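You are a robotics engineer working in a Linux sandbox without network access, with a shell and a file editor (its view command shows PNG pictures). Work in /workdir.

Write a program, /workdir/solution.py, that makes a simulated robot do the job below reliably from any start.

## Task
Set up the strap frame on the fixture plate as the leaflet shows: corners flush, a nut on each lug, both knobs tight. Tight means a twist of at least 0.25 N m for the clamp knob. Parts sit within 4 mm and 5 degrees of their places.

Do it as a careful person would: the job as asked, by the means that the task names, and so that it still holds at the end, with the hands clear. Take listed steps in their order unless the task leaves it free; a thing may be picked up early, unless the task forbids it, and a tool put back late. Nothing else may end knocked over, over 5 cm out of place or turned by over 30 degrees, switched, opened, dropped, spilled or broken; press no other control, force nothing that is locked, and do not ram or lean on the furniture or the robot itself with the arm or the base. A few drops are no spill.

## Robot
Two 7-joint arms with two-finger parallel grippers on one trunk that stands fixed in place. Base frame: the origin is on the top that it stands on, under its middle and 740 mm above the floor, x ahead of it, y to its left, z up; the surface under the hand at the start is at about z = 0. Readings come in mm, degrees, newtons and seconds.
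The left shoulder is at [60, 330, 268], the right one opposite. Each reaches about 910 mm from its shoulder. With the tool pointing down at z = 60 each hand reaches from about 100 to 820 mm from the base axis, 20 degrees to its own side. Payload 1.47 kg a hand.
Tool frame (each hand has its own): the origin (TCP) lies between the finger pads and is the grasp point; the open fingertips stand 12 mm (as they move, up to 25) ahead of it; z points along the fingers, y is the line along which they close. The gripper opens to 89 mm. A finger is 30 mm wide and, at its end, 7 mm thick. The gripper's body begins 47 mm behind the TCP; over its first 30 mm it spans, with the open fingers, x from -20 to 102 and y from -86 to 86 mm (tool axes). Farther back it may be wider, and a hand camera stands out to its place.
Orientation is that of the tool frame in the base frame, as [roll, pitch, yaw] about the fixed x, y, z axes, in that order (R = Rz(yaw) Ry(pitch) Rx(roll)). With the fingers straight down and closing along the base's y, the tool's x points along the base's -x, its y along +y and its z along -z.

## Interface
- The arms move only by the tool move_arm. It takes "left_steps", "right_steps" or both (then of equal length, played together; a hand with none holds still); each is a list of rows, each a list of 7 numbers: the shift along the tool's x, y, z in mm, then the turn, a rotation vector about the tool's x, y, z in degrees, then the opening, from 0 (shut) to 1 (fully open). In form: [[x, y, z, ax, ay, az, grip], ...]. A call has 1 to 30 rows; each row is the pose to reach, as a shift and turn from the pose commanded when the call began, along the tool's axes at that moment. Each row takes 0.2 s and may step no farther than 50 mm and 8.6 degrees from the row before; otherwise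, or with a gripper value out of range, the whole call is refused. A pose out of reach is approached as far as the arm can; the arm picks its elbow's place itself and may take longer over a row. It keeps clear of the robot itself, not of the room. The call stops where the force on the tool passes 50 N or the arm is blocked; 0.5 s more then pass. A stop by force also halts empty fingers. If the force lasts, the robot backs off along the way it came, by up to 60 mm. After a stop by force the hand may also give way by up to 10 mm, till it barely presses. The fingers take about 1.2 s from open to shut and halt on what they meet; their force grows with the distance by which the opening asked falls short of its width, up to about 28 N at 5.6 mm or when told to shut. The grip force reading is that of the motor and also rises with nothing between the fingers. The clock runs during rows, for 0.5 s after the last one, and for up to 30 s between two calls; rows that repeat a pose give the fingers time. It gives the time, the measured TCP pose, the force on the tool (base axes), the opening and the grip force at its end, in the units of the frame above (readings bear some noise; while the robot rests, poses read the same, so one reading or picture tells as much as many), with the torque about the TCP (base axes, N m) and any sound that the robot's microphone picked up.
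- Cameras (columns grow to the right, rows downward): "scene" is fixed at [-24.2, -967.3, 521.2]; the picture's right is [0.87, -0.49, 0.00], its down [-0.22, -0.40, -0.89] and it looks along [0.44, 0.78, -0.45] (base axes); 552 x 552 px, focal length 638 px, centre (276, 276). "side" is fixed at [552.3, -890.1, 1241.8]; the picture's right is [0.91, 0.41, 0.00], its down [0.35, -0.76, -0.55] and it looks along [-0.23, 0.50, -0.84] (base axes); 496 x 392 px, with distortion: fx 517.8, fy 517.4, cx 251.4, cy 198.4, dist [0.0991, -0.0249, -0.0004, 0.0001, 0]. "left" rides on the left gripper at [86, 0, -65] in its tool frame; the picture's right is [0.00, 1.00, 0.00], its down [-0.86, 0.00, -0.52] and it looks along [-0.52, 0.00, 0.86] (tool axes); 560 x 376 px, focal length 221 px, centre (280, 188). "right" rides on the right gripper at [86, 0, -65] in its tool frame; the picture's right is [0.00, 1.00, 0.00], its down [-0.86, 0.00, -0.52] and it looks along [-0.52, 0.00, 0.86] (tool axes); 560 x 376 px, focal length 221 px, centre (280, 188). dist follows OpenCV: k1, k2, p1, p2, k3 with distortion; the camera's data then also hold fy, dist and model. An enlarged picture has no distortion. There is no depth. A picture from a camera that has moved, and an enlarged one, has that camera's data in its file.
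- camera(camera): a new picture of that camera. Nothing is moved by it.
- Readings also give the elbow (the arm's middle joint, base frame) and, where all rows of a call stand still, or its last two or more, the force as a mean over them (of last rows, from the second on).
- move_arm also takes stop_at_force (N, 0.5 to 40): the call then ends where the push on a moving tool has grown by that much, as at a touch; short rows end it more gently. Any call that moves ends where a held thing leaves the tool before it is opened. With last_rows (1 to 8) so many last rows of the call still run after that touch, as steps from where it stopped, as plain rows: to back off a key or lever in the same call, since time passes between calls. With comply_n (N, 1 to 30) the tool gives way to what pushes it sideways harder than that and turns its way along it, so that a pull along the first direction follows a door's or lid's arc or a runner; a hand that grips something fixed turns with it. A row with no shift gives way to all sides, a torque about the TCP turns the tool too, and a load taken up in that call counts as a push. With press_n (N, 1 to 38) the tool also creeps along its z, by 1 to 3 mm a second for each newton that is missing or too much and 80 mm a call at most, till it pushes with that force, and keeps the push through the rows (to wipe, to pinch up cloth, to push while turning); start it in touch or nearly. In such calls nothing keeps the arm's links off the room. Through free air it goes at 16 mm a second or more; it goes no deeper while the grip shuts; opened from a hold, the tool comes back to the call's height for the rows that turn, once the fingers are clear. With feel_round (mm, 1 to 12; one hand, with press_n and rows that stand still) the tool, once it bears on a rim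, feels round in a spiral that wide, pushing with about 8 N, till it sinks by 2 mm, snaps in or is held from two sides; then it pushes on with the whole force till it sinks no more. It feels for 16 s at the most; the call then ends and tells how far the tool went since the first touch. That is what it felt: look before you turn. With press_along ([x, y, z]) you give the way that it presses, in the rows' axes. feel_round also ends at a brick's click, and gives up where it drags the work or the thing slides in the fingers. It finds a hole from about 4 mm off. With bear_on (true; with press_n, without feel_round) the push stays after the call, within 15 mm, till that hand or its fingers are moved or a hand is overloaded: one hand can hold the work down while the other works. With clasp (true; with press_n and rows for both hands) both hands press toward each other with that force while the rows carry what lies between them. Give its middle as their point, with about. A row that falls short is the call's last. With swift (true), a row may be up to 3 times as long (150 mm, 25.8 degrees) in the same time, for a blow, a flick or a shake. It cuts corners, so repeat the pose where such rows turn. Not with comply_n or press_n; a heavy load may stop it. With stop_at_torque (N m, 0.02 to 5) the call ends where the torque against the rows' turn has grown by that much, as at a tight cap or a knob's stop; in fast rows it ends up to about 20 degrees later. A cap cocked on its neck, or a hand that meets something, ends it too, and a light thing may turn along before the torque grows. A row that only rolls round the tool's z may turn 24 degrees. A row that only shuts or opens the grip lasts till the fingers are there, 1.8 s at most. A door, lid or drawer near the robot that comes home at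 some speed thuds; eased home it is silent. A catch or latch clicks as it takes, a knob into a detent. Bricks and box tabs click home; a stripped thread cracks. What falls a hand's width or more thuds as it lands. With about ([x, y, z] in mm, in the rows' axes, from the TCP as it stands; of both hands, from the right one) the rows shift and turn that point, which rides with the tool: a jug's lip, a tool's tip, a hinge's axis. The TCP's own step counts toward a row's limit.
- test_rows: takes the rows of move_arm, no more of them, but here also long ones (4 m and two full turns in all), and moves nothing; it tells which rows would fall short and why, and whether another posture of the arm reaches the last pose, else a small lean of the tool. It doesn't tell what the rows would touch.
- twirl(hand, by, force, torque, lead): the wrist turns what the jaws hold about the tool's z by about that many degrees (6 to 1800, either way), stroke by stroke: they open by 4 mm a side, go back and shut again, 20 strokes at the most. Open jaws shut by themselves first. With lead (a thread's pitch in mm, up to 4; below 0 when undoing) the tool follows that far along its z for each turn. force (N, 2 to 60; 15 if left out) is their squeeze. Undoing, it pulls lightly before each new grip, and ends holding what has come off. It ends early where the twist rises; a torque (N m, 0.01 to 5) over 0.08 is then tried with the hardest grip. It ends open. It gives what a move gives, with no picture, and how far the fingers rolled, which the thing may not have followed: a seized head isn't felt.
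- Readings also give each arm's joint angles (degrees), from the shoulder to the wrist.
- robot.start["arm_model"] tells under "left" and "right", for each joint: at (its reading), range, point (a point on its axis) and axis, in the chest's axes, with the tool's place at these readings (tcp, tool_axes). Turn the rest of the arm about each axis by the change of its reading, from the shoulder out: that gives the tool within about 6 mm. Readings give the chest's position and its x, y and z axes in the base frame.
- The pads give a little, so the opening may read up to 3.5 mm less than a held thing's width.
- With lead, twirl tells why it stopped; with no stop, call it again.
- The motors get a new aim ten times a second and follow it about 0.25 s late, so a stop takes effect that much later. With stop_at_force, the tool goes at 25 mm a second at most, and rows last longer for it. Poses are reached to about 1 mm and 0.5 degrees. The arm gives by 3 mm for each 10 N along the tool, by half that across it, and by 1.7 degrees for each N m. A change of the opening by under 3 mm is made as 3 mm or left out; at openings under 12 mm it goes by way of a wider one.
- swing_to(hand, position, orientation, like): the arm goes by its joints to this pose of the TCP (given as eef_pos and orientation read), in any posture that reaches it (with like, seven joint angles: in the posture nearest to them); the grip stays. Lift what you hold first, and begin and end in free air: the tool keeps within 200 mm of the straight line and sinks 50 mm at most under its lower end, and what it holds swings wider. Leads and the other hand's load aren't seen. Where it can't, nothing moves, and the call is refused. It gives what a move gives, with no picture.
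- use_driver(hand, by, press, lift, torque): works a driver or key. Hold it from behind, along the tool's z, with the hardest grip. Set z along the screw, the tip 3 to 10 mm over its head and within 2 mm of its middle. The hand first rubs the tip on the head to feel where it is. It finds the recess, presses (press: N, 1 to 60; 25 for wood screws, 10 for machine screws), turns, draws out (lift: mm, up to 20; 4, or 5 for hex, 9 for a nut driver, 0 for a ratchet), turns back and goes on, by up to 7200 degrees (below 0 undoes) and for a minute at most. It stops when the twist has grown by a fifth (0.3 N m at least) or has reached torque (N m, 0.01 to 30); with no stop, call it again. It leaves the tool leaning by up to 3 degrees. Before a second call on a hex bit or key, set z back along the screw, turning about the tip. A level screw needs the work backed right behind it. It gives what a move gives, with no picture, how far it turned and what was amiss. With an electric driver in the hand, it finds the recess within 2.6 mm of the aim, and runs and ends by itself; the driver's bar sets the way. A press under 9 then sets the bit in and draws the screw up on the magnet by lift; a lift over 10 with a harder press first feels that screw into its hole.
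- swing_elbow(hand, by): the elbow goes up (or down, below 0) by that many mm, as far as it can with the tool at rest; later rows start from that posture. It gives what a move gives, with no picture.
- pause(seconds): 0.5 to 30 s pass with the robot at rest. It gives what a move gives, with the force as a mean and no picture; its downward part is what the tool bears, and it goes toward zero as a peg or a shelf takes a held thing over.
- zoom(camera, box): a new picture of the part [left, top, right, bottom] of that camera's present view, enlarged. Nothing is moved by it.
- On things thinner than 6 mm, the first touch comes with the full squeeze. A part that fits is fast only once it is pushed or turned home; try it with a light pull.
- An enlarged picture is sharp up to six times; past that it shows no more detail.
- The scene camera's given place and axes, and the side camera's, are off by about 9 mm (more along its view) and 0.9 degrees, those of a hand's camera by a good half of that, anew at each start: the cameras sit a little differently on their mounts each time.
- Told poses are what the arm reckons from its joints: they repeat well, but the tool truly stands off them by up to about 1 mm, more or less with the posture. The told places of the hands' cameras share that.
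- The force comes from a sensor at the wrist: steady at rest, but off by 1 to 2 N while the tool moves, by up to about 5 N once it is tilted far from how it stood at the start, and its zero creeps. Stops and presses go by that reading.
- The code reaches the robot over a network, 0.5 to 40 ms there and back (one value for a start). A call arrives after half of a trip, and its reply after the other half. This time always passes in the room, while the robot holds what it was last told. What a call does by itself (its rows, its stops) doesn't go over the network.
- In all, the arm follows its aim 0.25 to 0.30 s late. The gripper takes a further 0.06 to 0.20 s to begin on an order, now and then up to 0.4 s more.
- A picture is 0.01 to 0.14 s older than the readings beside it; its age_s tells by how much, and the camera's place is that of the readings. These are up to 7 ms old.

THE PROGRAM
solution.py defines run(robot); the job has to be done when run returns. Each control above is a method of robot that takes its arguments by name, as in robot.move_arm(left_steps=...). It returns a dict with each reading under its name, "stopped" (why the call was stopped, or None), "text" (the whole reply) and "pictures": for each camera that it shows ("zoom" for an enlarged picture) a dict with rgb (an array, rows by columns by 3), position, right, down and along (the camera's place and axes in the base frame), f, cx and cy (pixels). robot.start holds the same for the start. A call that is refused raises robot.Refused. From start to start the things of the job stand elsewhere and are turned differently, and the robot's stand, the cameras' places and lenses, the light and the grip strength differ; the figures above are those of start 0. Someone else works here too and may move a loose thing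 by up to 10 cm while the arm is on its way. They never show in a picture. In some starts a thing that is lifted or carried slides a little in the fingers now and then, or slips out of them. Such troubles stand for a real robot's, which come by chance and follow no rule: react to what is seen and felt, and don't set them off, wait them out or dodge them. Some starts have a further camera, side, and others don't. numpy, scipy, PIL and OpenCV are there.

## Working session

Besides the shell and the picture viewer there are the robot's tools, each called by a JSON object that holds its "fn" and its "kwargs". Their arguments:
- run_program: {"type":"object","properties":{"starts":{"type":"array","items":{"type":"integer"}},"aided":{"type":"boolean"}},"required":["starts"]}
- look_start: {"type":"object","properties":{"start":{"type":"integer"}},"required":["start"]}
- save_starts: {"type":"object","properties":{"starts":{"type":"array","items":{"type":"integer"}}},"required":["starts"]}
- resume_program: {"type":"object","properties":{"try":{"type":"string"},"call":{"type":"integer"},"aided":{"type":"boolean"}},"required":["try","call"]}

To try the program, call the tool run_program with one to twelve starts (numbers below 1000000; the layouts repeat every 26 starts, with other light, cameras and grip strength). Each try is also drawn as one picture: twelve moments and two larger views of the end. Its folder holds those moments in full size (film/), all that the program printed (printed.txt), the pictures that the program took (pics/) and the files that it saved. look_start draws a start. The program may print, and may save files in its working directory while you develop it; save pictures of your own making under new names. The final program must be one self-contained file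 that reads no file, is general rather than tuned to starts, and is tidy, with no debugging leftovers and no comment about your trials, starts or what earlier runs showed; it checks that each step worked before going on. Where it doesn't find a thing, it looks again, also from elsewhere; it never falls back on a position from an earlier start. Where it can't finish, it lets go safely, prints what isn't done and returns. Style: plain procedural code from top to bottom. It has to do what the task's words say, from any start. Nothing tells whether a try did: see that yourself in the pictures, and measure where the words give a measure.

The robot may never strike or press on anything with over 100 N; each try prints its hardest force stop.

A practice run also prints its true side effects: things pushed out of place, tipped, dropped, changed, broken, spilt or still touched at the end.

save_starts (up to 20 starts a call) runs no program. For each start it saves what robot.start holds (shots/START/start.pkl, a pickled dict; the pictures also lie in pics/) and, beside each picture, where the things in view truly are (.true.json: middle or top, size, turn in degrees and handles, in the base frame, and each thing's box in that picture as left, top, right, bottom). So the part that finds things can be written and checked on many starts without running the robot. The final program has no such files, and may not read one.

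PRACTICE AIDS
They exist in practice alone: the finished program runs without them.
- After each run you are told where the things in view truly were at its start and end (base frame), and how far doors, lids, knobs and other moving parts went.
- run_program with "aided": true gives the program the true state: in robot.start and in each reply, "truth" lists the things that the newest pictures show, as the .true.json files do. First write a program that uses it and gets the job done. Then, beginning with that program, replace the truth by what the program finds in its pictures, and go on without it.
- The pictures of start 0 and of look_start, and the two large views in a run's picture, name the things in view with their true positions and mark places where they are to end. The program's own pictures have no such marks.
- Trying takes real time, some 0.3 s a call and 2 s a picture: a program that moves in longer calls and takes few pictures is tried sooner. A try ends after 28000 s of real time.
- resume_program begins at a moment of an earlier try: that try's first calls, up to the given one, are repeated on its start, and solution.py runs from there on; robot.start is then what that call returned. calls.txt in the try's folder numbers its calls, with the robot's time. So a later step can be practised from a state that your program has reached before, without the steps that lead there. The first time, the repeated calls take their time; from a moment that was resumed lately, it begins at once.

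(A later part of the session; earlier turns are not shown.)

```bash
cd /workdir; cat dev/p1_shapes.py
```

```text
"""Sets up the strap frame on the fixture plate, in the order of the leaflet.

Lengths are in mm and angles in degrees. A pose is a 4 x 4 matrix. A thing is a dict with its
kind and its pose; a kind's own origin lies under its middle, with z up as it is fitted.
"""
from types import SimpleNamespace

import cv2
import numpy as np
from numpy.linalg import inv, norm
from scipy.optimize import least_squares
from scipy.spatial import ConvexHull
from scipy.spatial.transform import Rotation

job = SimpleNamespace()


class Trouble(Exception):
    """A step did not work."""


# ---------------------------------------------------------------- poses

def turn(rotvec):
    return Rotation.from_rotvec(rotvec, degrees=True).as_matrix()


def rotvec_of(axes):
    return Rotation.from_matrix(axes).as_rotvec(degrees=True)


def pose(place=(0, 0, 0), axes=np.eye(3)):
    T = np.eye(4)
    T[:3, :3], T[:3, 3] = axes, place
    return T


def flat(x, y, z=0, yaw=0):
    return pose((x, y, z), turn((0, 0, yaw)))


def raised(T, height):
    return flat(0, 0, height) @ T


def apply(T, points):
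    return np.asarray(points) @ T[:3, :3].T + T[:3, 3]


def heading(direction):
    return np.degrees(np.arctan2(direction[1], direction[0]))


def lean(T):
    """The angle between a pose's z and the vertical."""
    return np.degrees(np.arccos(np.clip(T[2, 2], -1, 1)))


def hand_axes(yaw, tilt):
    """Fingers down, the camera on the side opposite to yaw and lifted by tilt."""
    return turn((0, 0, yaw)) @ turn((0, tilt, 0)) @ np.diag((-1.0, 1.0, -1.0))


# ---------------------------------------------------------------- shapes

def box(xs, ys, zs):
    return np.array([(x, y, z) for x in xs for y in ys for z in zs], float)


def lathe(*profile, sides=40, at=(0, 0)):
    angles = np.arange(sides) * 2 * np.pi / sides
    return np.array([(at[0] + r * np.cos(a), at[1] + r * np.sin(a), z) for r, z in profile for a in angles])


def star_grip():
    angles = np.radians([lobe + off for lobe in range(0, 360, 60) for off in (-12, -6, 0, 6, 12)])
    radii = 18.3 + 1.7 * np.cos(6 * angles)
    return np.array([((r - inset) * np.cos(a), (r - inset) * np.sin(a), z)
                     for inset, z in ((0, 14), (0, 24.4), (3.5, 27.5)) for a, r in zip(angles, radii)])


def planes_of(piece):
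    return np.unique(ConvexHull(piece).equations.round(5), axis=0)


def skin_of(piece, step):
    """Points spread over the surface of a convex piece."""
    points = []
    for a, b, c in piece[ConvexHull(piece).simplices]:
        n = int(max(norm(b - a), norm(c - a), norm(c - b)) / step) + 1
        u, v = np.nonzero(np.add.outer(np.arange(n + 1), np.arange(n + 1)) <= n)
        points.append(a + np.outer(u, b - a) / n + np.outer(v, c - a) / n)
    points = np.vstack(points)
    return points[np.unique(np.rint(points / step * 1.5), axis=0, return_index=True)[1]]


def shape(pieces, rims=(), step=1.5, skin=3.0):
    """A model made of convex pieces, with its edges sampled; a hole's rim is its corners and the way it faces."""
    lines = [(a, b, facing, facing) for rim, facing in rims for a, b in zip(rim, np.roll(rim, 1, axis=0))]
    for piece in pieces:
        hull = ConvexHull(piece)
        for face, neighbours in enumerate(hull.neighbors):
            for corner, other in enumerate(neighbours):
                n1, n2 = hull.equations[face, :3], hull.equations[other, :3]
                if other > face and n1 @ n2 < 0.9999:
                    lines.append((*piece[np.delete(hull.simplices[face], corner)], n1, n2))
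    edges = []
    for a, b, n1, n2 in lines:
        n = max(1, round(norm(b - a) / step))
        edges += [(a + (b - a) * (k + 0.5) / n, (b - a) / n, n1, n2) for k in range(n)]
    point, along, n1, n2 = np.array(edges, float).transpose(1, 0, 2)
    corners, bend = np.vstack(pieces), (n1 * n2).sum(1)
    middle = (corners.min(0) + corners.max(0)) / 2
    return dict(pieces=pieces, hulls=[planes_of(piece) for piece in pieces], corners=corners, middle=middle,
                radius=norm(corners - middle, axis=1).max(), height=corners[:, 2].max(),
                skin=np.vstack([skin_of(piece, skin) for piece in pieces] + [point[bend < 0.82]]),
                point=point, along=along, n1=n1, n2=n2,
                crease=np.where(bend > 0.99999, 1.0, np.where(bend < 0.82, 0.5, 0.0)))


def hole(at, z, radius, facing=1):
    return lathe((radius * 1.008, z), sides=24, at=at), (0, 0, facing)


def drilled(piece, radius, step=1.5):
    return shape([piece], [hole((0, 0), piece[:, 2].max(), radius), hole((0, 0), 0, radius, -1)], step)


def square_tube(length):
    arc = np.radians((0, 30, 60, 90))
    piece = np.array([(x, side * (10 + 2.5 * np.cos(a)), 12.5 + up * (10 + 2.5 * np.sin(a)))
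                      for x in (-length / 2, length / 2) for side in (-1, 1) for up in (-1, 1) for a in arc])
    return shape([piece], [(box((end * length / 2,), (-10.5, 10.5), (2, 23))[[0, 1, 3, 2]], (end, 0, 0))
                           for end in (-1, 1)])


PLATE_TOP, STUD_TOP, PIN_TOP = 18, 50, 34
HOLES = [(x, y) for x in (-75, -25, 25, 75) for y in (-125, -75, -25, 25, 75, 125)]
STUDS = [(0, 50), (0, -50)]
PINS = [(25, 125), (-25, -125)]

SHAPES = {
    'plate': shape([box((-100, 100), (-150, 150), (-PLATE_TOP, 0))], [hole(at, 0, 8) for at in HOLES], 3, 4),
    'plate fittings': shape([lathe((4.9, 0), (4.9, 48.5), (3.4, STUD_TOP), sides=16, at=at) for at in STUDS]
                            + [box((-12, 12), (side * 150, side * 174), (-PLATE_TOP, -8)) for side in (-1, 1)]),
    'rack': shape([box((-52, 52), (-85, 85), (0, 15))],
                  [hole((x, y), 15, 8.4) for x in (-28, 28) for y in (-56, 0, 56)], 3),
    'rail': shape([box((-29, 29), (-109, 109), (0, 4)), box((-9, 9), (-102, 102), (4, 15))], step=3),
    'leaflet': shape([np.vstack([box((0, 4), (-214, 214), (2,)), box((139, 143), (-214, 214), (271,))])], (), 8, 12),
    'column': shape([lathe((64, 0), (64, 12), sides=24), lathe((50, 12), (50, 190), sides=24),
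                     lathe((62, 190), (62, 330), sides=24), box((-100, -40), (-35, 35), (0, 70))], (), 20, 8),
    'stand': shape([lathe((52, 0), (52, 135), sides=24), lathe((30, 135), (30, 400), sides=12)], (), 20, 8),
    'clutter': shape([box((-7, 7), (-7, 7), (-120, 0))], (), 20, 7),
    'stop pin': shape([lathe((5.7, 0), (7.7, 1.8), (7.7, 11)), lathe((11.7, 11), (12.5, 12), (12.5, 39.1), (10.5, 42))]),
    'locating pin': shape([lathe((5.7, 0), (7.85, 2), (7.85, 14.2)), lathe((5.2, 14.2), (5.2, 18), (4, 20)),
                           lathe((4, 18), (4, 42.7), (2, 48))], step=1),
    'long tube': square_tube(208),
    'short tube': square_tube(72),
    'lug': drilled(box((-29, 29), (-20, 20), (0, 6)), 5.7),
    'nut': drilled(lathe((9.82, 0), (9.82, 9), sides=6), 4.2, 1),
    'bar': drilled(box((-62, 62), (-11, 11), (0, 10)), 5.6, 2),
    'washer': drilled(lathe((14, 0), (14, 4.6)), 5.3, 1),
    'knob': shape([star_grip(), lathe((9.4, 0), (9.4, 14))]),
}



def lying(kind, rotvec, period, level):
    """A way to lie on a level top, the turn after which it looks the same, and a height to look for it at."""
    axes, model = turn(rotvec), SHAPES[kind]
    place = -axes @ model['middle']
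    place[2] = -(model['corners'] @ axes[2]).min()
    return pose(place, axes), period, level


# For each kind: its colour and the ways that it can lie, the fitted way first.
LOOKS = {kind: (colour, [lying(kind, *way) for way in ways]) for kind, colour, *ways in (
    ('rack', 'wood', ((0, 0, 0), 180, 14)),
    ('rail', 'any', ((0, 0, 0), 180, 3)),
    ('bar', 'blue', ((0, 0, 0), 180, 9), ((90, 0, 0), 180, 20)),
    ('knob', 'red', ((0, 0, 0), 60, 23), ((180, 0, 0), 60, 12), ((-60, 0, 0), 360, 17)),
    ('long tube', 'steel', ((0, 0, 0), 180, 22)),
    ('stop pin', 'black', ((0, 0, 0), 1, 36), ((0, 90, 0), 360, 13), ((180, 0, 0), 1, 27)),
    ('locating pin', 'brass', ((0, 0, 0), 1, 11), ((0, 99.7, 0), 360, 6)),
    ('lug', 'steel', ((0, 0, 0), 180, 5)),
    ('short tube', 'steel', ((0, 0, 0), 180, 22), ((0, 90, 0), 90, 68)),
    ('washer', 'steel', ((0, 0, 0), 1, 4)),
    ('nut', 'steel', ((0, 0, 0), 60, 8), ((90, 0, 0), 180, 9)))}

# The leaflet's steps: the kind and its place on the plate.
PLAN = ([('stop pin', flat(x, y, -12)) for x in (75, -75) for y in (75, -75)]
        + [('locating pin', flat(x, y, -14)) for x, y in PINS]
        + [('long tube', flat(x, 0, 0, 90)) for x in (49.5, -49.5)]
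        + [('short tube', flat(0, y)) for y in (91.5, -91.5)]
        + [('lug', flat(x, y)) for x, y in PINS]
        + [('nut', flat(x, y, 6)) for x, y in PINS]
        + [('bar', flat(x, y, 25)) for x, y in STUDS]
        + [('washer', flat(x, y, 35)) for x, y in STUDS]
        + [('knob', flat(x, y, 40)) for x, y in STUDS])


def finger_reach(width):
    """How far the fingertips stand ahead of the TCP; they swing on an arc."""
    return np.sqrt(52.6 ** 2 - ((width - 20) / 2) ** 2) - 27.3


def finger_boxes(inner, outer):
    """Both fingers as (low, high) corners in the tool's frame, for all openings from inner to outer."""
    tip, back = finger_reach(np.clip(20, inner, outer)), min(finger_reach(inner), finger_reach(outer))
    sections = ((15, 7, back - 19, tip), (15, 13.5, back - 42, back - 19), (13, 24, back - 54, back - 42),
                (13, 43, -75, back - 54))
    return [np.sort([(-half, side * inner / 2, low), (half, side * (outer / 2 + thick), high)], axis=0)
            for half, thick, low, high in sections for side in (-1, 1)]


BODY_BOXES = [np.array(corners, float) for corners in (
    ((-25, -50, -75), (25, 50, -47)), ((-54, -50, -150), (40, 50, -72)), ((20, -24, -115), (103, 24, -47)),
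    ((-46, -46, -290), (46, 46, -150)))]
CAMERA = pose((86, 0, -65), turn((0, -31.1, 0)) @ turn((0, 0, 90)))
```

```bash
cd /workdir; cat dev/p2_vision.py
```

```text
# ---------------------------------------------------------------- fitting shapes to pictures

def make_view(picture, hand, tool_pose, width):
    """A picture with its camera's pose, as told and as calibrated, and the fingers that are in the way."""
    axes = Rotation.from_matrix(np.array([picture['right'], picture['down'], picture['along']]).T).as_matrix()
    told = pose(picture['position'], axes)
    fingers = [apply(tool_pose, box(*(corners + ((-1,), (1,))).T)) for corners in finger_boxes(width, width)]
    return dict(rgb=picture['rgb'], told=told, eye=told @ job.camera_fix[hand], hand=hand, f=picture['f'],
                centre=np.array((picture['cx'], picture['cy'])), size=np.array(picture['rgb'].shape[1::-1]),
                fingers=fingers, finger_hulls=[planes_of(piece) for piece in fingers], cache={})


def pixels(view, points):
    local = apply(inv(view['eye']), points)
    return view['centre'] + view['f'] * local[..., :2] / np.maximum(local[..., 2:], 1)


def hidden(points, eye, hulls):
    """Which points lie behind or inside one of the convex hulls, seen from the eye."""
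    out = np.zeros(len(points), bool)
    for planes in hulls:
        rate = (eye - points) @ planes[:, :3].T + 1e-9
        crossing = -(points @ planes[:, :3].T + planes[:, 3] + 0.15) / rate
        enter = np.where(rate < 0, crossing, -np.inf).max(1)
        leave = np.where(rate > 0, crossing, np.inf).min(1)
        out |= (enter < leave) & (leave > 0) & (enter < 1)
    return out


def in_sight(view, points, others):
    """Which points the view shows, past the fingers and the other things."""
    uv, eye = pixels(view, points), view['eye'][:3, 3]
    seen = ((uv > 4) & (uv < view['size'] - 4)).all(1) & ~hidden(points, eye, view['finger_hulls'])
    rays = (points - eye) / norm(points - eye, axis=1)[:, None]
    for other in others:
        model, back = SHAPES[other['kind']], inv(other['pose'])
        near = seen & (norm(np.cross(rays, middle_of(other) - eye), axis=1) < model['radius'])
        if near.any():
            seen[near] = ~hidden(apply(back, points[near]), apply(back, eye), model['hulls'])
    return seen


def middle_of(thing):
    return apply(thing['pose'], SHAPES[thing['kind']]['middle'])


def outline(view, model, T, others):
    """The edge points that the view should show: places, pixels, normals in the picture and weights."""
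    eye = apply(inv(T), view['eye'][:3, 3])
    front1, front2 = (((eye - model['point']) * model[side]).sum(1) > 0 for side in ('n1', 'n2'))
    weight = np.where(front1 != front2, 1.0, model['crease'] * front1)
    keep = np.flatnonzero(weight)
    keep = keep[::len(keep) // 600 + 1]
    keep = keep[~hidden(model['point'][keep], eye, model['hulls'])]
    keep = keep[in_sight(view, apply(T, model['point'][keep]), others)]
    points = apply(T, model['point'][keep])
    uv = pixels(view, points)
    tangent = (pixels(view, points + 0.01 * model['along'][keep] @ T[:3, :3].T) - uv) * 100
    length = norm(tangent, axis=1) + 1e-6
    return points, uv, tangent[:, ::-1] * (-1, 1) / length[:, None], weight[keep] * length


def edge_strength(view, uv, normal, step, reach):
    """The contrast across each edge point, at so many steps to either side of it."""
    level = int(np.clip(np.log2(step) + 0.5, 0, 3))
    if level not in view['cache']:
        view['cache'][level] = cv2.GaussianBlur(view['rgb'].astype(np.float32), (0, 0), 0.7 * 2 ** level)
    line = uv[:, None] - 0.5 + normal[:, None] * np.arange(-reach - 1, reach + 2)[:, None] * step
    slide = normal[:, None, ::-1] * (1.2 * step, -1.2 * step)
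    colour = sum(cv2.remap(view['cache'][level], (line + k * slide).astype(np.float32), None, cv2.INTER_LINEAR,
                           borderMode=cv2.BORDER_REPLICATE) for k in (-1, 0, 1)) / 3
    slope = colour[:, 2:] - colour[:, :-2]
    return np.sqrt(slope.mean(2) ** 2 + 3 * slope.var(2)) / (colour.mean((1, 2))[:, None] + 25)


def edge_readings(views, model, T, basis, others, scale, reach):
    """For all edge points: how they shift with the pose, the contrast round them and their weight."""
    shifts, strengths, weights = [np.zeros((0, 6))], [np.zeros((0, 2 * reach + 1))], [np.zeros(0)]
    for view in views:
        points, uv, normal, weight = outline(view, model, T, others)
        if len(points) >= 8:
            arm = points - apply(T, model['middle'])
            motion = basis[:3].T[:, None] + np.cross(np.radians(basis[3:].T)[:, None], arm)
            shift = ((pixels(view, points + 0.001 * motion) - uv) * normal).sum(2).T * 1000
            step = max(1.0, np.percentile(norm(shift, axis=1), 90) * scale / 7)
            shifts.append(shift / step)
            strengths.append(edge_strength(view, uv, normal, step, reach))
            weights.append(weight / max(2 * step, weight.mean()))
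    return np.vstack(shifts), np.vstack(strengths), np.concatenate(weights)


TRIALS = np.vstack([np.zeros(6), np.random.default_rng(0).uniform(-1, 1, (1200, 6))])


def fit(views, kind, T, spread, others=(), axes=np.eye(3), rounds=4):
    """Moves a pose, by about its spread along and round the axes, till the shape's edges lie on the
    pictures' edges. Gives the pose and the share of the outline that was found."""
    model, spread = SHAPES[kind], np.array(spread, float)
    basis, free = np.kron(np.eye(2), axes) * spread, spread > 0
    moved, share = np.zeros(6), 0.0
    for scale in [0.5 ** k for k in range(rounds)] + [0, 0, 0]:
        reach = 10 if scale else 4
        shift, strength, weight = edge_readings(views, model, T, basis, others, scale, reach)
        rows = np.arange(len(shift))
        if not len(rows):
            return T, 0.0
        if scale:
            response = strength / (strength + 0.12) * weight[:, None] / weight.sum()
            response[:, [0, -1]] = np.median(response, axis=1)[:, None]
            trials = TRIALS * scale * free
            at = np.clip(np.rint(trials @ shift.T).astype(int) + reach, 0, 2 * reach)
            change = trials[(response[rows, at].sum(1) - 0.01 * ((trials + moved) ** 2).sum(1)).argmax()]
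        else:
            inner = strength[:, 1:-1]
            peaks = inner * (inner >= strength[:, :-2]) * (inner >= strength[:, 2:])
            best = (peaks * np.exp(-np.arange(1 - reach, reach) ** 2 / 8)).argmax(1)
            before, top, after = (strength[rows, best + k] for k in range(3))
            offset = best + 1 - reach + np.clip((after - before) / (2 * (2 * top - before - after) + 1e-6), -0.5, 0.5)
            trust = weight * peaks[rows, best] ** 2 / (top ** 2 + 0.06 ** 2)
            change = np.zeros(6)
            for _ in range(5):
                w = trust / (1 + (offset - shift @ change) ** 2) ** 2
                change = np.linalg.solve(shift.T @ (shift * w[:, None]) + 4 * np.eye(6),
                                         shift.T @ (w * offset) - 4 * moved)
            share = (trust / (1 + ((offset - shift @ change) / 1.5) ** 4)).sum() / weight.sum()
        moved += change
        twist, middle = basis @ change, apply(T, model['middle'])
        T = pose(middle + twist[:3], turn(twist[3:])) @ pose(-middle) @ T
    return T, share


def calibrate(views, plate):
    """Finds how one hand's camera sits on its mount, from its views of the plate. Gives the plate's pose."""
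    marks, sightings = np.array([(x, y, 0) for x, y in HOLES], float), []
    for view in views:
        seen = in_sight(view, apply(plate, marks), ())
        if seen.sum() >= 10:
            T, _ = fit([view], 'plate', plate, (20, 20, 18, 0, 0, 2))
            T, share = fit([view], 'plate', T, (3, 3, 3, 1.2, 1.2, 1.2), rounds=2)
            if share > 0.55:
                sightings.append((view, marks[seen], pixels(view, apply(T, marks[seen]))))
    if len(sightings) < 3:
        raise Trouble('the plate shows in too few pictures')

    def misses(values):
        fix, T = pose(values[:3], turn(values[3:6])), flat(*values[6:])
        return np.concatenate([((pixels(dict(view, eye=view['told'] @ fix), apply(T, points)) - seen_at).ravel()
                                * 200 / view['f']) for view, points, seen_at in sightings]
                              + [values[:3] / 8, values[3:6], [3 * (values[8] - PLATE_TOP)]])

    best = least_squares(misses, [0] * 6 + [*plate[:3, 3], heading(plate[:, 0])], loss='soft_l1', f_scale=0.5).x
    for view in views:
        job.camera_fix[view['hand']] = pose(best[:3], turn(best[3:6]))
        view['eye'] = view['told'] @ job.camera_fix[view['hand']]
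    return flat(*best[6:])


# ---------------------------------------------------------------- finding things by colour

CELL = 2.0
BENCH = ((-80, 760), (-780, 780))


def ramp(value, low, high):
    return np.clip((value - low) / (high - low), 0, 1)


def tints(view):
    """Per pixel: log brightness, log of red over green and log of blue over green."""
    red, green, blue = np.log(cv2.GaussianBlur(view['rgb'].astype(np.float32), (0, 0), 1.0) + 6).transpose(2, 0, 1)
    return np.dstack([(red + green + blue) / 3, red - green, blue - green])


def finger_mask(view):
    mask = np.zeros(view['rgb'].shape[:2], np.uint8)
    for piece in view['fingers']:
        cv2.fillConvexPoly(mask, cv2.convexHull(pixels(view, piece).astype(np.int32)), 1)
    return cv2.dilate(mask, np.ones((9, 9), np.uint8)) > 0


def learn_table_tint(view):
    """The bench top's tint in this hand's camera: the commonest one among the brighter pixels."""
    values = tints(view)[~finger_mask(view)][::7]
    values = values[values[:, 0] > np.percentile(values[:, 0], 50)]
    tint = np.median(values, axis=0)
    for _ in range(5):
        tint = np.median(values[norm(values[:, 1:] - tint[1:], axis=1) < 0.08], axis=0)
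    job.table_tint[view['hand']] = tint


def colour_map(view, colour):
    """Per pixel, from 0 to 1, how well it matches a colour; NaN where the fingers are."""
    if 'table' not in view['cache']:
        light, red, blue = (tints(view) - job.table_tint[view['hand']]).transpose(2, 0, 1)
        cool = blue - red
        table = ramp(np.abs(cool), 0.2, 0.1) * ramp(light, -1.2, -0.9)
        maps = dict(table=table, any=1 - table,
                    red=ramp(red, 0.4, 0.6),
                    blue=ramp(cool, 0.55, 0.8),
                    wood=ramp(cool, -0.14, -0.24) * ramp(red, 0.6, 0.45),
                    brass=ramp(blue + 0.8 * red, -0.2, -0.4) * ramp(red, 0.02, 0.1),
                    black=ramp(light - 0.4 * ramp(cool, 0.1, 0.2), -0.8, -1.15) * ramp(np.hypot(red, blue), 0.55, 0.4),
                    steel=ramp(cool, 0.08, 0.18) * ramp(cool, 0.7, 0.5) * ramp(light, -1.4, -1.1))
        fingers = finger_mask(view)
        view['cache'].update({name: np.where(fingers, np.nan, m).astype(np.float32) for name, m in maps.items()})
    return view['cache'][colour]


def colour_at(view, colour, points):
    uv = np.atleast_2d(pixels(view, points) - 0.5).astype(np.float32)
    return cv2.remap(colour_map(view, colour), uv.reshape(len(uv), -1, 2), None, cv2.INTER_NEAREST,
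                     borderValue=np.nan).reshape(points.shape[:-1])


def from_above(views, colour, xs, ys, z):
    """For each view, how well the cells of a level plane match a colour."""
    grid = np.stack(np.broadcast_arrays(xs[:, None], ys, z), axis=2)
    return np.array([colour_at(view, colour, grid) for view in views])


def mean_seen(values):
    return np.nansum(values, axis=0) / np.maximum(np.isfinite(values).sum(0), 1)


def depth_in(thing, points):
    """How deep points lie in a thing; below 0, they are at least that far outside."""
    local = apply(inv(thing['pose']), points)
    return np.max([-(local @ planes[:, :3].T + planes[:, 3]).max(-1) for planes in SHAPES[thing['kind']]['hulls']], 0)


def skin_points(thing):
    return apply(thing['pose'], SHAPES[thing['kind']]['skin'])


def near(thing, others, margin):
    reach = SHAPES[thing['kind']]['radius'] + margin
    return [other for other in others if other is not thing
            and norm(middle_of(other) - middle_of(thing)) < reach + SHAPES[other['kind']]['radius']]


def overlaps(thing, others):
    return any((depth_in(other, skin_points(thing)) > -0.5).mean() > 0.5
               or (depth_in(other, skin_points(thing)) > 3).mean() > 0.05 for other in near(thing, others, 0))


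def relief(things, xs, ys):
    """The height of the things over each cell."""
    heights = np.zeros((len(xs), len(ys)), np.float32)
    pieces = [apply(thing['pose'], piece) for thing in things for piece in SHAPES[thing['kind']]['pieces']]
    for piece in sorted(pieces, key=lambda piece: piece[:, 2].max()):
        cells = np.rint((piece[:, 1::-1] - (ys[0], xs[0])) / (xs[1] - xs[0])).astype(np.int32)
        cv2.fillConvexPoly(heights, cv2.convexHull(cells), float(piece[:, 2].max()))
    return heights


def footprint(kind, T, z):
    """Two filters: the mean over this cut through the shape, and over a ring round it."""
    ticks = CELL * np.arange(-(SHAPES[kind]['radius'] // CELL + 5), SHAPES[kind]['radius'] // CELL + 6)
    inside = depth_in(dict(kind=kind, pose=T), np.stack(np.broadcast_arrays(ticks[:, None], ticks, z), axis=2)) > 0
    ring = (cv2.dilate(inside.astype(np.uint8), np.ones((7, 7), np.uint8)) > 0) & ~inside
    return inside / inside.sum(), ring / ring.sum()


def filtered(cells, kernel):
    return cv2.filter2D(cells.astype(np.float32), -1, kernel.astype(np.float32), borderType=cv2.BORDER_CONSTANT)


def proposals(views, kind, way, region, others, count):
    """The poses, on the bench or on other things, at which a kind's colour shows in its form."""
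    (rest, period, level), colour = way, LOOKS[kind][0]
    xs, ys = (np.arange(low, high, CELL) for low, high in region)
    yaws = np.arange(0, period, min(20, 300 / SHAPES[kind]['radius']))
    filters = [footprint(kind, flat(0, 0, 0, yaw) @ rest, level) for yaw in yaws]
    heights, poses = relief(others, xs, ys), []
    open_bench = cv2.dilate(heights, np.ones((11, 11), np.uint8)) == 0
    for support, low, high in ((0, 0, 8), (16, 8, 30), (45, 30, 60)):
        seen = mean_seen(from_above(views, colour, xs, ys, support + level)) * (heights < support + level + 2)
        busy = np.maximum(seen, open_bench * mean_seen(from_above(views, 'any', xs, ys, support + level)))
        scores = np.array([filtered(seen, inside) - 0.9 * filtered(busy, ring) for inside, ring in filters])
        best = scores.max(0) * (heights >= low) * (heights < high)
        for _ in range(count):
            i, j = np.unravel_index(best.argmax(), best.shape)
            if best[i, j] < 0.2:
                break
            poses.append(flat(xs[i], ys[j], heights[i, j], yaws[scores[:, i, j].argmax()]) @ rest)
            cv2.circle(best, (int(j), int(i)), 9, 0, -1)
    return poses


def colour_share(views, thing, others):
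    """How much of a thing's surface shows its colour."""
    colour, skin = LOOKS[thing['kind']][0], skin_points(thing)
    skin = skin[::len(skin) // 300 + 1]
    values = [colour_at(view, colour, skin)[in_sight(view, skin, others)] for view in views]
    return float(mean_seen(np.concatenate(values)))


def best_views(views, thing, others, count=4):
    """The views that show a thing largest and most nearly whole."""
    skin = skin_points(thing)
    skin = skin[::len(skin) // 40 + 1]
    worth = np.array([in_sight(view, skin, others).mean() ** 2 * view['f']
                      / norm(view['eye'][:3, 3] - middle_of(thing)) for view in views])
    return [views[k] for k in np.argsort(-worth)[:count] if worth[k] > 0.1 * worth.max()]


def examine(views, kind, T, others):
    """Fits a kind near a pose, lying level or leaning on something, and tells how sure that is."""
    thing = dict(kind=kind, pose=T, sure=0.0)
    views = best_views(views, thing, others)
    if not views:
        return thing
    thing['pose'], share = fit(views, kind, T, (6, 6, 0, 0, 0, min(25, 500 / SHAPES[kind]['radius'])), others)
    if len(views) > 1 and 0.25 < share < 0.8:
        sway = min(22, 500 / SHAPES[kind]['radius'])
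        leaning, better = fit(views, kind, thing['pose'], (4, 4, 6, sway, sway, sway / 2), others, rounds=5)
        lowest = apply(leaning, SHAPES[kind]['corners'])[:, 2].min()
        propped = any(depth_in(other, skin_points(dict(kind=kind, pose=leaning))).max() > -2.5
                      for other in near(thing, others, 10))
        if better > share + (0.1 if propped else 0.25) and lowest > -2:
            thing['pose'], share = leaning, better - 0.07
    thing['sure'] = share * ramp(colour_share(views, thing, others), 0.1, 0.5)
    return thing


def find(views, kind, count, others, region):
    """Up to so many things of a kind, the surest first; an unusual way or place to lie counts against them."""
    candidates, found = [], []
    for k, way in enumerate(LOOKS[kind][1]):
        for T in proposals(views, kind, way, region, others, count + 3):
            thing = examine(views, kind, T, others)
            thing['sure'] -= 0.07 * (k > 0) + 0.07 * ((T @ inv(way[0]))[2, 3] > 16)
            candidates.append(thing)
        found = []
        for thing in sorted(candidates, key=lambda thing: -thing['sure']):
            if thing['sure'] > 0.3 and len(found) < count and not overlaps(thing, others + found):
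                found.append(thing)
        if sum(thing['sure'] > 0.65 for thing in found) == count:
            break
    return found


def spot_plate(view):
    """The plate's rough pose: a blue-grey slab with the yellow stripe along its front. None if it is not seen."""
    xs, ys = (np.arange(low, high, CELL) for low, high in BENCH)
    slab = np.nan_to_num(from_above([view], 'any', xs, ys, PLATE_TOP)[0], nan=0.5)
    yellow, brown = (np.nan_to_num(from_above([view], colour, xs, ys, PLATE_TOP)[0]) for colour in ('brass', 'wood'))
    slab, yellow = slab * (1 - brown), cv2.dilate(yellow, np.ones((5, 5), np.uint8))
    candidates = []
    for yaw in range(0, 360, 4):
        inside, ring = footprint('plate', flat(0, 0, 0, yaw), -1)
        score = filtered(slab, inside - 0.8 * ring)
        for x, y in apply(flat(0, 0, 0, yaw), [(-95, y, 0) for y in range(-135, 136, 30)])[:, :2] / CELL:
            score += 0.05 * np.roll(yellow, (-round(x), -round(y)), (0, 1))
        i, j = np.unravel_index(score.argmax(), score.shape)
        candidates.append((score.max(), xs[i], ys[j], yaw))
    _, x, y, yaw = max(candidates)
    T, _ = fit([view], 'plate', flat(x, y, PLATE_TOP, yaw), (12, 12, 18, 0, 0, 4))
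    tipped, share = fit([view], 'plate', T, (3, 3, 3, 1.2, 1.2, 1.2), rounds=2)
    return flat(*tipped[:2, 3], PLATE_TOP, heading(tipped[:, 0])) if share > 0.45 else None


def find_leaflet(views, plate, others):
    """The leaflet's easel, looked for all over the space behind the plate."""
    fits = []
    for x in range(160, 380, 45):
        for y in range(-150, 151, 60):
            T = plate @ flat(x, y, -PLATE_TOP)
            fits.append(fit(best_views(views, dict(kind='leaflet', pose=T), ()), 'leaflet', T,
                            (30, 40, 0, 0, 0, 10), others, rounds=5))
    T, share = max(fits, key=lambda found: found[1])
    return [dict(kind='leaflet', pose=T)] if share > 0.45 else []


def find_clutter(views, known):
    """Posts that fill whatever else stands near the parts: space where no view sees through to the bare top."""
    xs, ys = (np.arange(low, high, 12.0) for low, high in BENCH)
    parts = [thing for thing in known if thing['kind'] in LOOKS]
    solid = cv2.dilate(relief(parts, xs, ys), np.ones((27, 27), np.uint8)) > 0
    solid &= cv2.dilate(relief(known, xs, ys), np.ones((3, 3), np.uint8)) == 0
    tops = np.zeros(solid.shape)
    for z in range(15, 120, 15):
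        bare = from_above(views, 'table', xs, ys, z)
        grid = np.stack(np.broadcast_arrays(xs[:, None], ys, z), axis=2)
        for view, cells in zip(views, bare):
            cells[~in_sight(view, grid.reshape(-1, 3), known).reshape(solid.shape)] = np.nan
        solid &= np.isfinite(bare).any(0) & (np.nan_to_num(bare).max(0) < 0.5)
        solid = cv2.morphologyEx(solid.astype(np.uint8), cv2.MORPH_OPEN, np.ones((4, 4), np.uint8)) > 0
        tops[solid] = z + 10
    return [dict(kind='clutter', pose=flat(xs[i], ys[j], tops[i, j])) for i, j in np.argwhere(tops)]
```

```bash
cd /workdir; cat dev/p3_arm.py
```

```text
# ---------------------------------------------------------------- the arms' reach and room

SIDES = {'left': 1, 'right': -1}
FULL_OPENING = 89
HIGH = 150


def chain(hand, angles):
    """For rows of joint angles: the tool's poses, and a point and the axis of each joint."""
    model, n = job.robot.start['arm_model'][hand], len(angles)
    axes, place = np.tile(np.eye(3), (n, 1, 1)), np.tile(job.robot.start['chest position'], (n, 1))
    points, hinges = [], []
    for point, hinge, change in zip(np.array(model['point']), np.array(model['axis']), (angles - model['at']).T):
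        points.append(axes @ point + place)
        hinges.append(axes @ hinge)
        axes = axes @ turn(np.outer(change, hinge / norm(hinge)))
        place = points[-1] - axes @ point
    poses = np.tile(np.eye(4), (n, 1, 1))
    poses[:, :3, :3], poses[:, :3, 3] = axes @ np.transpose(model['tool_axes']), axes @ model['tcp'] + place
    return poses, np.stack(points, 1), np.stack(hinges, 1)


def shoulder(hand):
    return np.add(job.robot.start['chest position'], job.robot.start['arm_model'][hand]['point'][0])


def postures(hand, poses, seeds=None):
    """Joint angles with the elbow up for tool poses, and how far each keeps from its ends (below 0: out of reach)."""
    model, poses = job.robot.start['arm_model'][hand], np.array(poses)
    low, high = (np.array(model['range']) + (4, -4)).T
    angles = seeds
    if seeds is None:
        angles = np.tile((0.0, -10, 0, 50, 0, 60, 0), (len(poses), 1))
        angles[:, 0] = heading((poses[:, :3, 3] - 150 * poses[:, :3, 2] - shoulder(hand)).T) * model['axis'][0][2]
        reached, _, hinges = chain(hand, angles)
        have, want = reached[:, :3, 1], poses[:, :3, 1]
        angles[:, 6] = heading(((have * want).sum(1), (np.cross(have, want) * hinges[:, 6]).sum(1)))
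    for k in range(45):
        reached, points, hinges = chain(hand, angles)
        miss = np.hstack([(poses - reached)[:, :3, 3] / 300,
                          np.radians(rotvec_of(poses[:, :3, :3] @ reached[:, :3, :3].transpose(0, 2, 1)))])
        rates = np.concatenate([np.cross(hinges, reached[:, None, :3, 3] - points) / 300, hinges], 2)
        solve = rates @ inv(rates.transpose(0, 2, 1) @ rates + 1e-3 * np.eye(6))
        ease = 0.3 * (np.clip(angles, low + 15, high - 15) - angles) - angles * (0, 0, 0.15, 0, 0.05, 0, 0)
        ease = np.radians(ease) * (k < 35)
        step = np.degrees(np.einsum('nij,nj->ni', solve, miss - np.einsum('nij,ni->nj', rates, ease)) + ease)
        angles = np.clip(angles + step / np.maximum(1, np.abs(step).max(1, keepdims=True) / 15), low, high)
    room = np.minimum(angles - low, high - angles).min(1)
    return angles, np.where((norm(miss, axis=1) < 0.003) & links_clear(hand, points), room, -1)


def links_clear(hand, points):
    """Whether the forearm and the wrist keep off the bench, the other arm and the leaflet."""
    links = np.concatenate([np.linspace(points[:, 3], points[:, 4], 6), points[None, :, 6]])
    other, = SIDES.keys() - {hand}
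    clear = ((links[..., 2] > 110) & (norm(links[..., :2] - shoulder(other)[:2], axis=2) > 210)).all(0)
    for thing in job.things:
        if thing['kind'] == 'leaflet':
            clear &= (depth_in(thing, links) < -65).all(0)
    return clear


def obstacles(*left_out):
    return np.vstack([skin_points(thing) for thing in job.things if not any(thing is other for other in left_out)])


def clearance(T, boxes, points):
    """The least distance of boxes that ride on a pose from the bench and from the points."""
    boxes = np.array(boxes)
    middles, halves = boxes.mean(1), (boxes[:, 1] - boxes[:, 0]) / 2
    least = min(30, (apply(T, middles)[:, 2] - halves @ np.abs(T[2, :3])).min())
    local = apply(inv(T), points)
    local = local[((local > boxes.min((0, 1)) - least) & (local < boxes.max((0, 1)) + least)).all(1)]
    for middle, half in zip(middles, halves):
        outside = np.maximum(np.abs(local - middle) - half, 0)
        least = min(least, np.sqrt((outside ** 2).sum(1).min(initial=1e6)))
    return least


def hand_boxes(hand):
    """The hand as it is now, with what it holds."""
    width = job.reading[hand + '_grip_width']
    boxes = finger_boxes(width, width) + BODY_BOXES
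    if job.held:
        corners = apply(job.held['in_hand'], SHAPES[job.held['kind']]['corners'])
        boxes.append((corners.min(0), corners.max(0)))
    return boxes


# ---------------------------------------------------------------- moving

def call(control, **arguments):
    reply = getattr(job.robot, control)(**arguments)
    job.reading.update(reply)
    return reply


def tool(hand):
    axes = Rotation.from_euler('xyz', job.reading[hand + '_orientation'], degrees=True).as_matrix()
    return pose(job.reading[hand + '_eef_pos'], axes)


def apart(A, B):
    """The distance and the angle between two poses."""
    return norm(A[:3, 3] - B[:3, 3]), norm(rotvec_of(A[:3, :3] @ B[:3, :3].T))


def rows_through(hand, poses, step=45):
    rows, last = [], job.aim[hand]
    for T in poses:
        shift, twist = (T - last)[:3, 3], rotvec_of(T[:3, :3] @ last[:3, :3].T)
        n = int(max(norm(shift) / step, norm(twist) / 8)) + 1
        for part in np.arange(1, n + 1) / n:
            row = inv(job.aim[hand]) @ pose(last[:3, 3] + part * shift, turn(part * twist) @ last[:3, :3])
            rows.append([*row[:3, 3], *rotvec_of(row[:3, :3]), job.opening[hand] / FULL_OPENING])
        last = T
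    return {hand + '_steps': np.array(rows).tolist()}


def settle(hand, T, reply):
    """Notes where a move has left the hand and checks that it still has its load. Tells whether it got there."""
    distance, angle = apart(tool(hand), T)
    arrived = not reply['stopped'] and distance < 2.5 and angle < 2
    job.aim[hand] = T if arrived else tool(hand)
    if job.held:
        job.held['pose'] = tool(hand) @ job.held['in_hand']
        if job.reading[hand + '_grip_width'] < job.held['width'] - 4.5 or 'left the' in str(reply['stopped']):
            lost, job.held = job.held, None
            lost['sure'] = 0
            raise Trouble(f"the {lost['kind']} has slipped out of the fingers")
    return arrived


def move(hand, *poses, step=45, **options):
    return settle(hand, poses[-1], call('move_arm', **rows_through(hand, poses, step), **options))


def feel(hand, T, force):
    """Goes slowly to a pose, or till the hand or its load touches something."""
    return move(hand, T, step=max(2.5, apart(job.aim[hand], T)[0] / 25), stop_at_force=force)


def set_grip(hand, width):
    job.opening[hand] = min(width, FULL_OPENING)
    move(hand, job.aim[hand])


def swing(hand, T, angles):
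    orientation = Rotation.from_matrix(T[:3, :3]).as_euler('xyz', degrees=True)
    reply = call('swing_to', hand=hand, position=T[:3, 3].tolist(), orientation=orientation.tolist(),
                 like=angles.tolist())
    call('pause', seconds=0.5)
    return settle(hand, T, reply)


def swing_along(hand, route, points):
    """Swings through poses if the whole way is clear. Tells whether the hand got there."""
    ends, room = postures(hand, route)
    if room.min() < 0:
        return False
    last, legs, boxes = np.array(job.reading[hand + '_joint angles']), [], hand_boxes(hand)
    for T, end in zip(route, ends):
        n = int(abs(end[0] - last[0]) / 65) + 1
        path = np.linspace(last, end, 12 * n + 1)
        poses, joints, _ = chain(hand, path)
        gaps = [clearance(P, boxes, points) for P in poses]
        if min(gaps) < min(22, gaps[0] - 3, gaps[-1] - 3) or min(gaps) <= 0 < gaps[0] or not links_clear(hand, joints).all():
            return False
        legs += list(zip(poses[12:-1:12], path[12:-1:12])) + [(T, end)]
        last = end
    try:
        return all(swing(hand, T, angles) for T, angles in legs)
    except job.robot.Refused:
        return False


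def travel(hand, T):
    """Takes a hand through free air to a pose: directly, or by a higher and wider way."""
    def aloft(P, height):
        out = P[:2, 3] - shoulder(hand)[:2]
        place = shoulder(hand)[:2] + out / norm(out) * np.clip(norm(out), 300, 560)
        return pose((*place, max(height, P[2, 3])), P[:3, :3])

    def midway(height):
        out = T[:2, 3] + tool(hand)[:2, 3] - 2 * shoulder(hand)[:2]
        return pose((*shoulder(hand)[:2] + 380 * out / norm(out), height), hand_axes(heading(out) + 180, 0))

    points = obstacles(job.held)
    for route in (lambda: [T], lambda: [aloft(T, 240), T], lambda: [aloft(tool(hand), 240), T],
                  lambda: [aloft(tool(hand), 260), aloft(T, 260), T], lambda: [midway(330), T],
                  lambda: [aloft(tool(hand), 360), aloft(T, 360), T],
                  lambda: [aloft(tool(hand), 330), midway(380), aloft(T, 330), T]):
        if swing_along(hand, route(), points):
            return True
    return False


def overhead(T):
    """The pose in free air from which a hand comes down to T."""
    rise, back = max(0, HIGH - T[2, 3]), -T[:2, 2]
    return flat(*back * 0.6 * rise * min(1, 0.5 / max(norm(back), 0.01)), rise) @ T


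def rise(hand):
    """Straight up off the work, then on into free air."""
    T = job.aim[hand]
    if T[2, 3] < HIGH - 3:
        move(hand, raised(T, min(50, HIGH - T[2, 3])), overhead(T), step=25)


def park(hand):
    rise(hand)
    set_grip(hand, 0)
    side = SIDES[hand]
    if not travel(hand, pose(shoulder(hand) + (60, side * 370, 80), hand_axes(-10 * side, 0))):
        raise Trouble(f'the {hand} arm has no way to its rest')


def use(hand):
    """Gives this hand the bench; the other one waits at its side."""
    for other in job.out - {hand}:
        park(other)
    job.out = {hand}


# ---------------------------------------------------------------- looking

def zoom(hand, corners):
    return job.robot.zoom(camera=hand, box=[float(value) for value in corners])['pictures']['zoom']


def view_of(hand, picture):
    return make_view(picture, hand, tool(hand), job.reading[hand + '_grip_width'])


def wide_view(hand):
    return view_of(hand, zoom(hand, (0, 0, *job.lens[hand]['size'])))


def panorama(hand):
    """The whole view at twice the size, joined from four enlarged pictures."""
    wide, (w, h) = wide_view(hand)['rgb'], job.lens[hand]['size'] // 2
    corners = [(x, y) for y in (0, h) for x in (0, w)]
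    pictures = [zoom(hand, (x, y, x + w, y + h)) for x, y in corners]
    tiles = [cv2.convertScaleAbs(picture['rgb'], alpha=wide[y:y + h, x:x + w].mean() / picture['rgb'].mean())
             for picture, (x, y) in zip(pictures, corners)]
    return view_of(hand, dict(pictures[0], rgb=np.vstack([np.hstack(tiles[:2]), np.hstack(tiles[2:])])))


def close_view(hand, thing, margin=8):
    """An enlarged picture of a thing and the margin round it."""
    lens = dict(job.lens[hand], eye=tool(hand) @ job.lens[hand]['mount'] @ job.camera_fix[hand])
    corners = apply(thing['pose'], SHAPES[thing['kind']]['corners'])
    uv = pixels(lens, box(*np.transpose([corners.min(0) - margin, corners.max(0) + margin])))
    low, high = np.clip(uv.min(0), 0, lens['size']), np.clip(uv.max(0), 0, lens['size'])
    half = lens['size'] / 2 * np.clip(((high - low) / lens['size']).max(), 0.2, 1)
    middle = np.clip((low + high) / 2, half, lens['size'] - half)
    return view_of(hand, zoom(hand, (*middle - half, *middle + half)))


def look_from(hand, eye, yaw, tilt):
    """Brings the camera to a place, or to the nearest one that it can take. Tells whether it got there."""
    out = np.subtract(eye[:2], shoulder(hand)[:2])
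    poses, points = [], obstacles()
    for lift, least in ((0, 250), (0, 330), (70, 330)):
        for aside in (0, 20, -20, 40, -40):
            axes = hand_axes(yaw + aside, tilt)
            place = (*shoulder(hand)[:2] + out / norm(out) * max(norm(out), least), eye[2] + lift)
            poses.append(pose(place - axes @ job.lens[hand]['mount'][:3, 3], axes))
    usable = [T for T, room in zip(poses, postures(hand, poses)[1])
              if room > 6 and T[2, 3] > 120 and clearance(T, hand_boxes(hand), points) > 25]
    return any(travel(hand, T) for T in usable[:3])


def look_round(hand, point, distance, take, stops=((45, 25), (140, 5), (225, 22), (310, 5))):
    """Views of a point from several sides."""
    use(hand)
    rise(hand)
    set_grip(hand, 0)
    views = []
    for side, tilt in stops:
        yaw = heading(point - shoulder(hand)) + side
        if look_from(hand, point - distance * hand_axes(yaw, tilt) @ (-0.42, 0, 0.91), yaw, tilt):
            views.append(take(hand))
    return views


def look_over_side(hand, aside=0):
    """Views of this hand's half of the bench."""
    use(hand)
    rise(hand)
    set_grip(hand, 0)
    views, middle = [], job.things[0]['pose'][1, 3]
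    for x, y, yaw, tilt in ((300, 170, 0, 38), (300, 470, 0, 38), (450, 440, 180, 27), (400, 160, 180, 27)):
        if look_from(hand, (x, middle + SIDES[hand] * (y - aside), 400), yaw + aside, tilt):
            views.append(panorama(hand))
    return views
```

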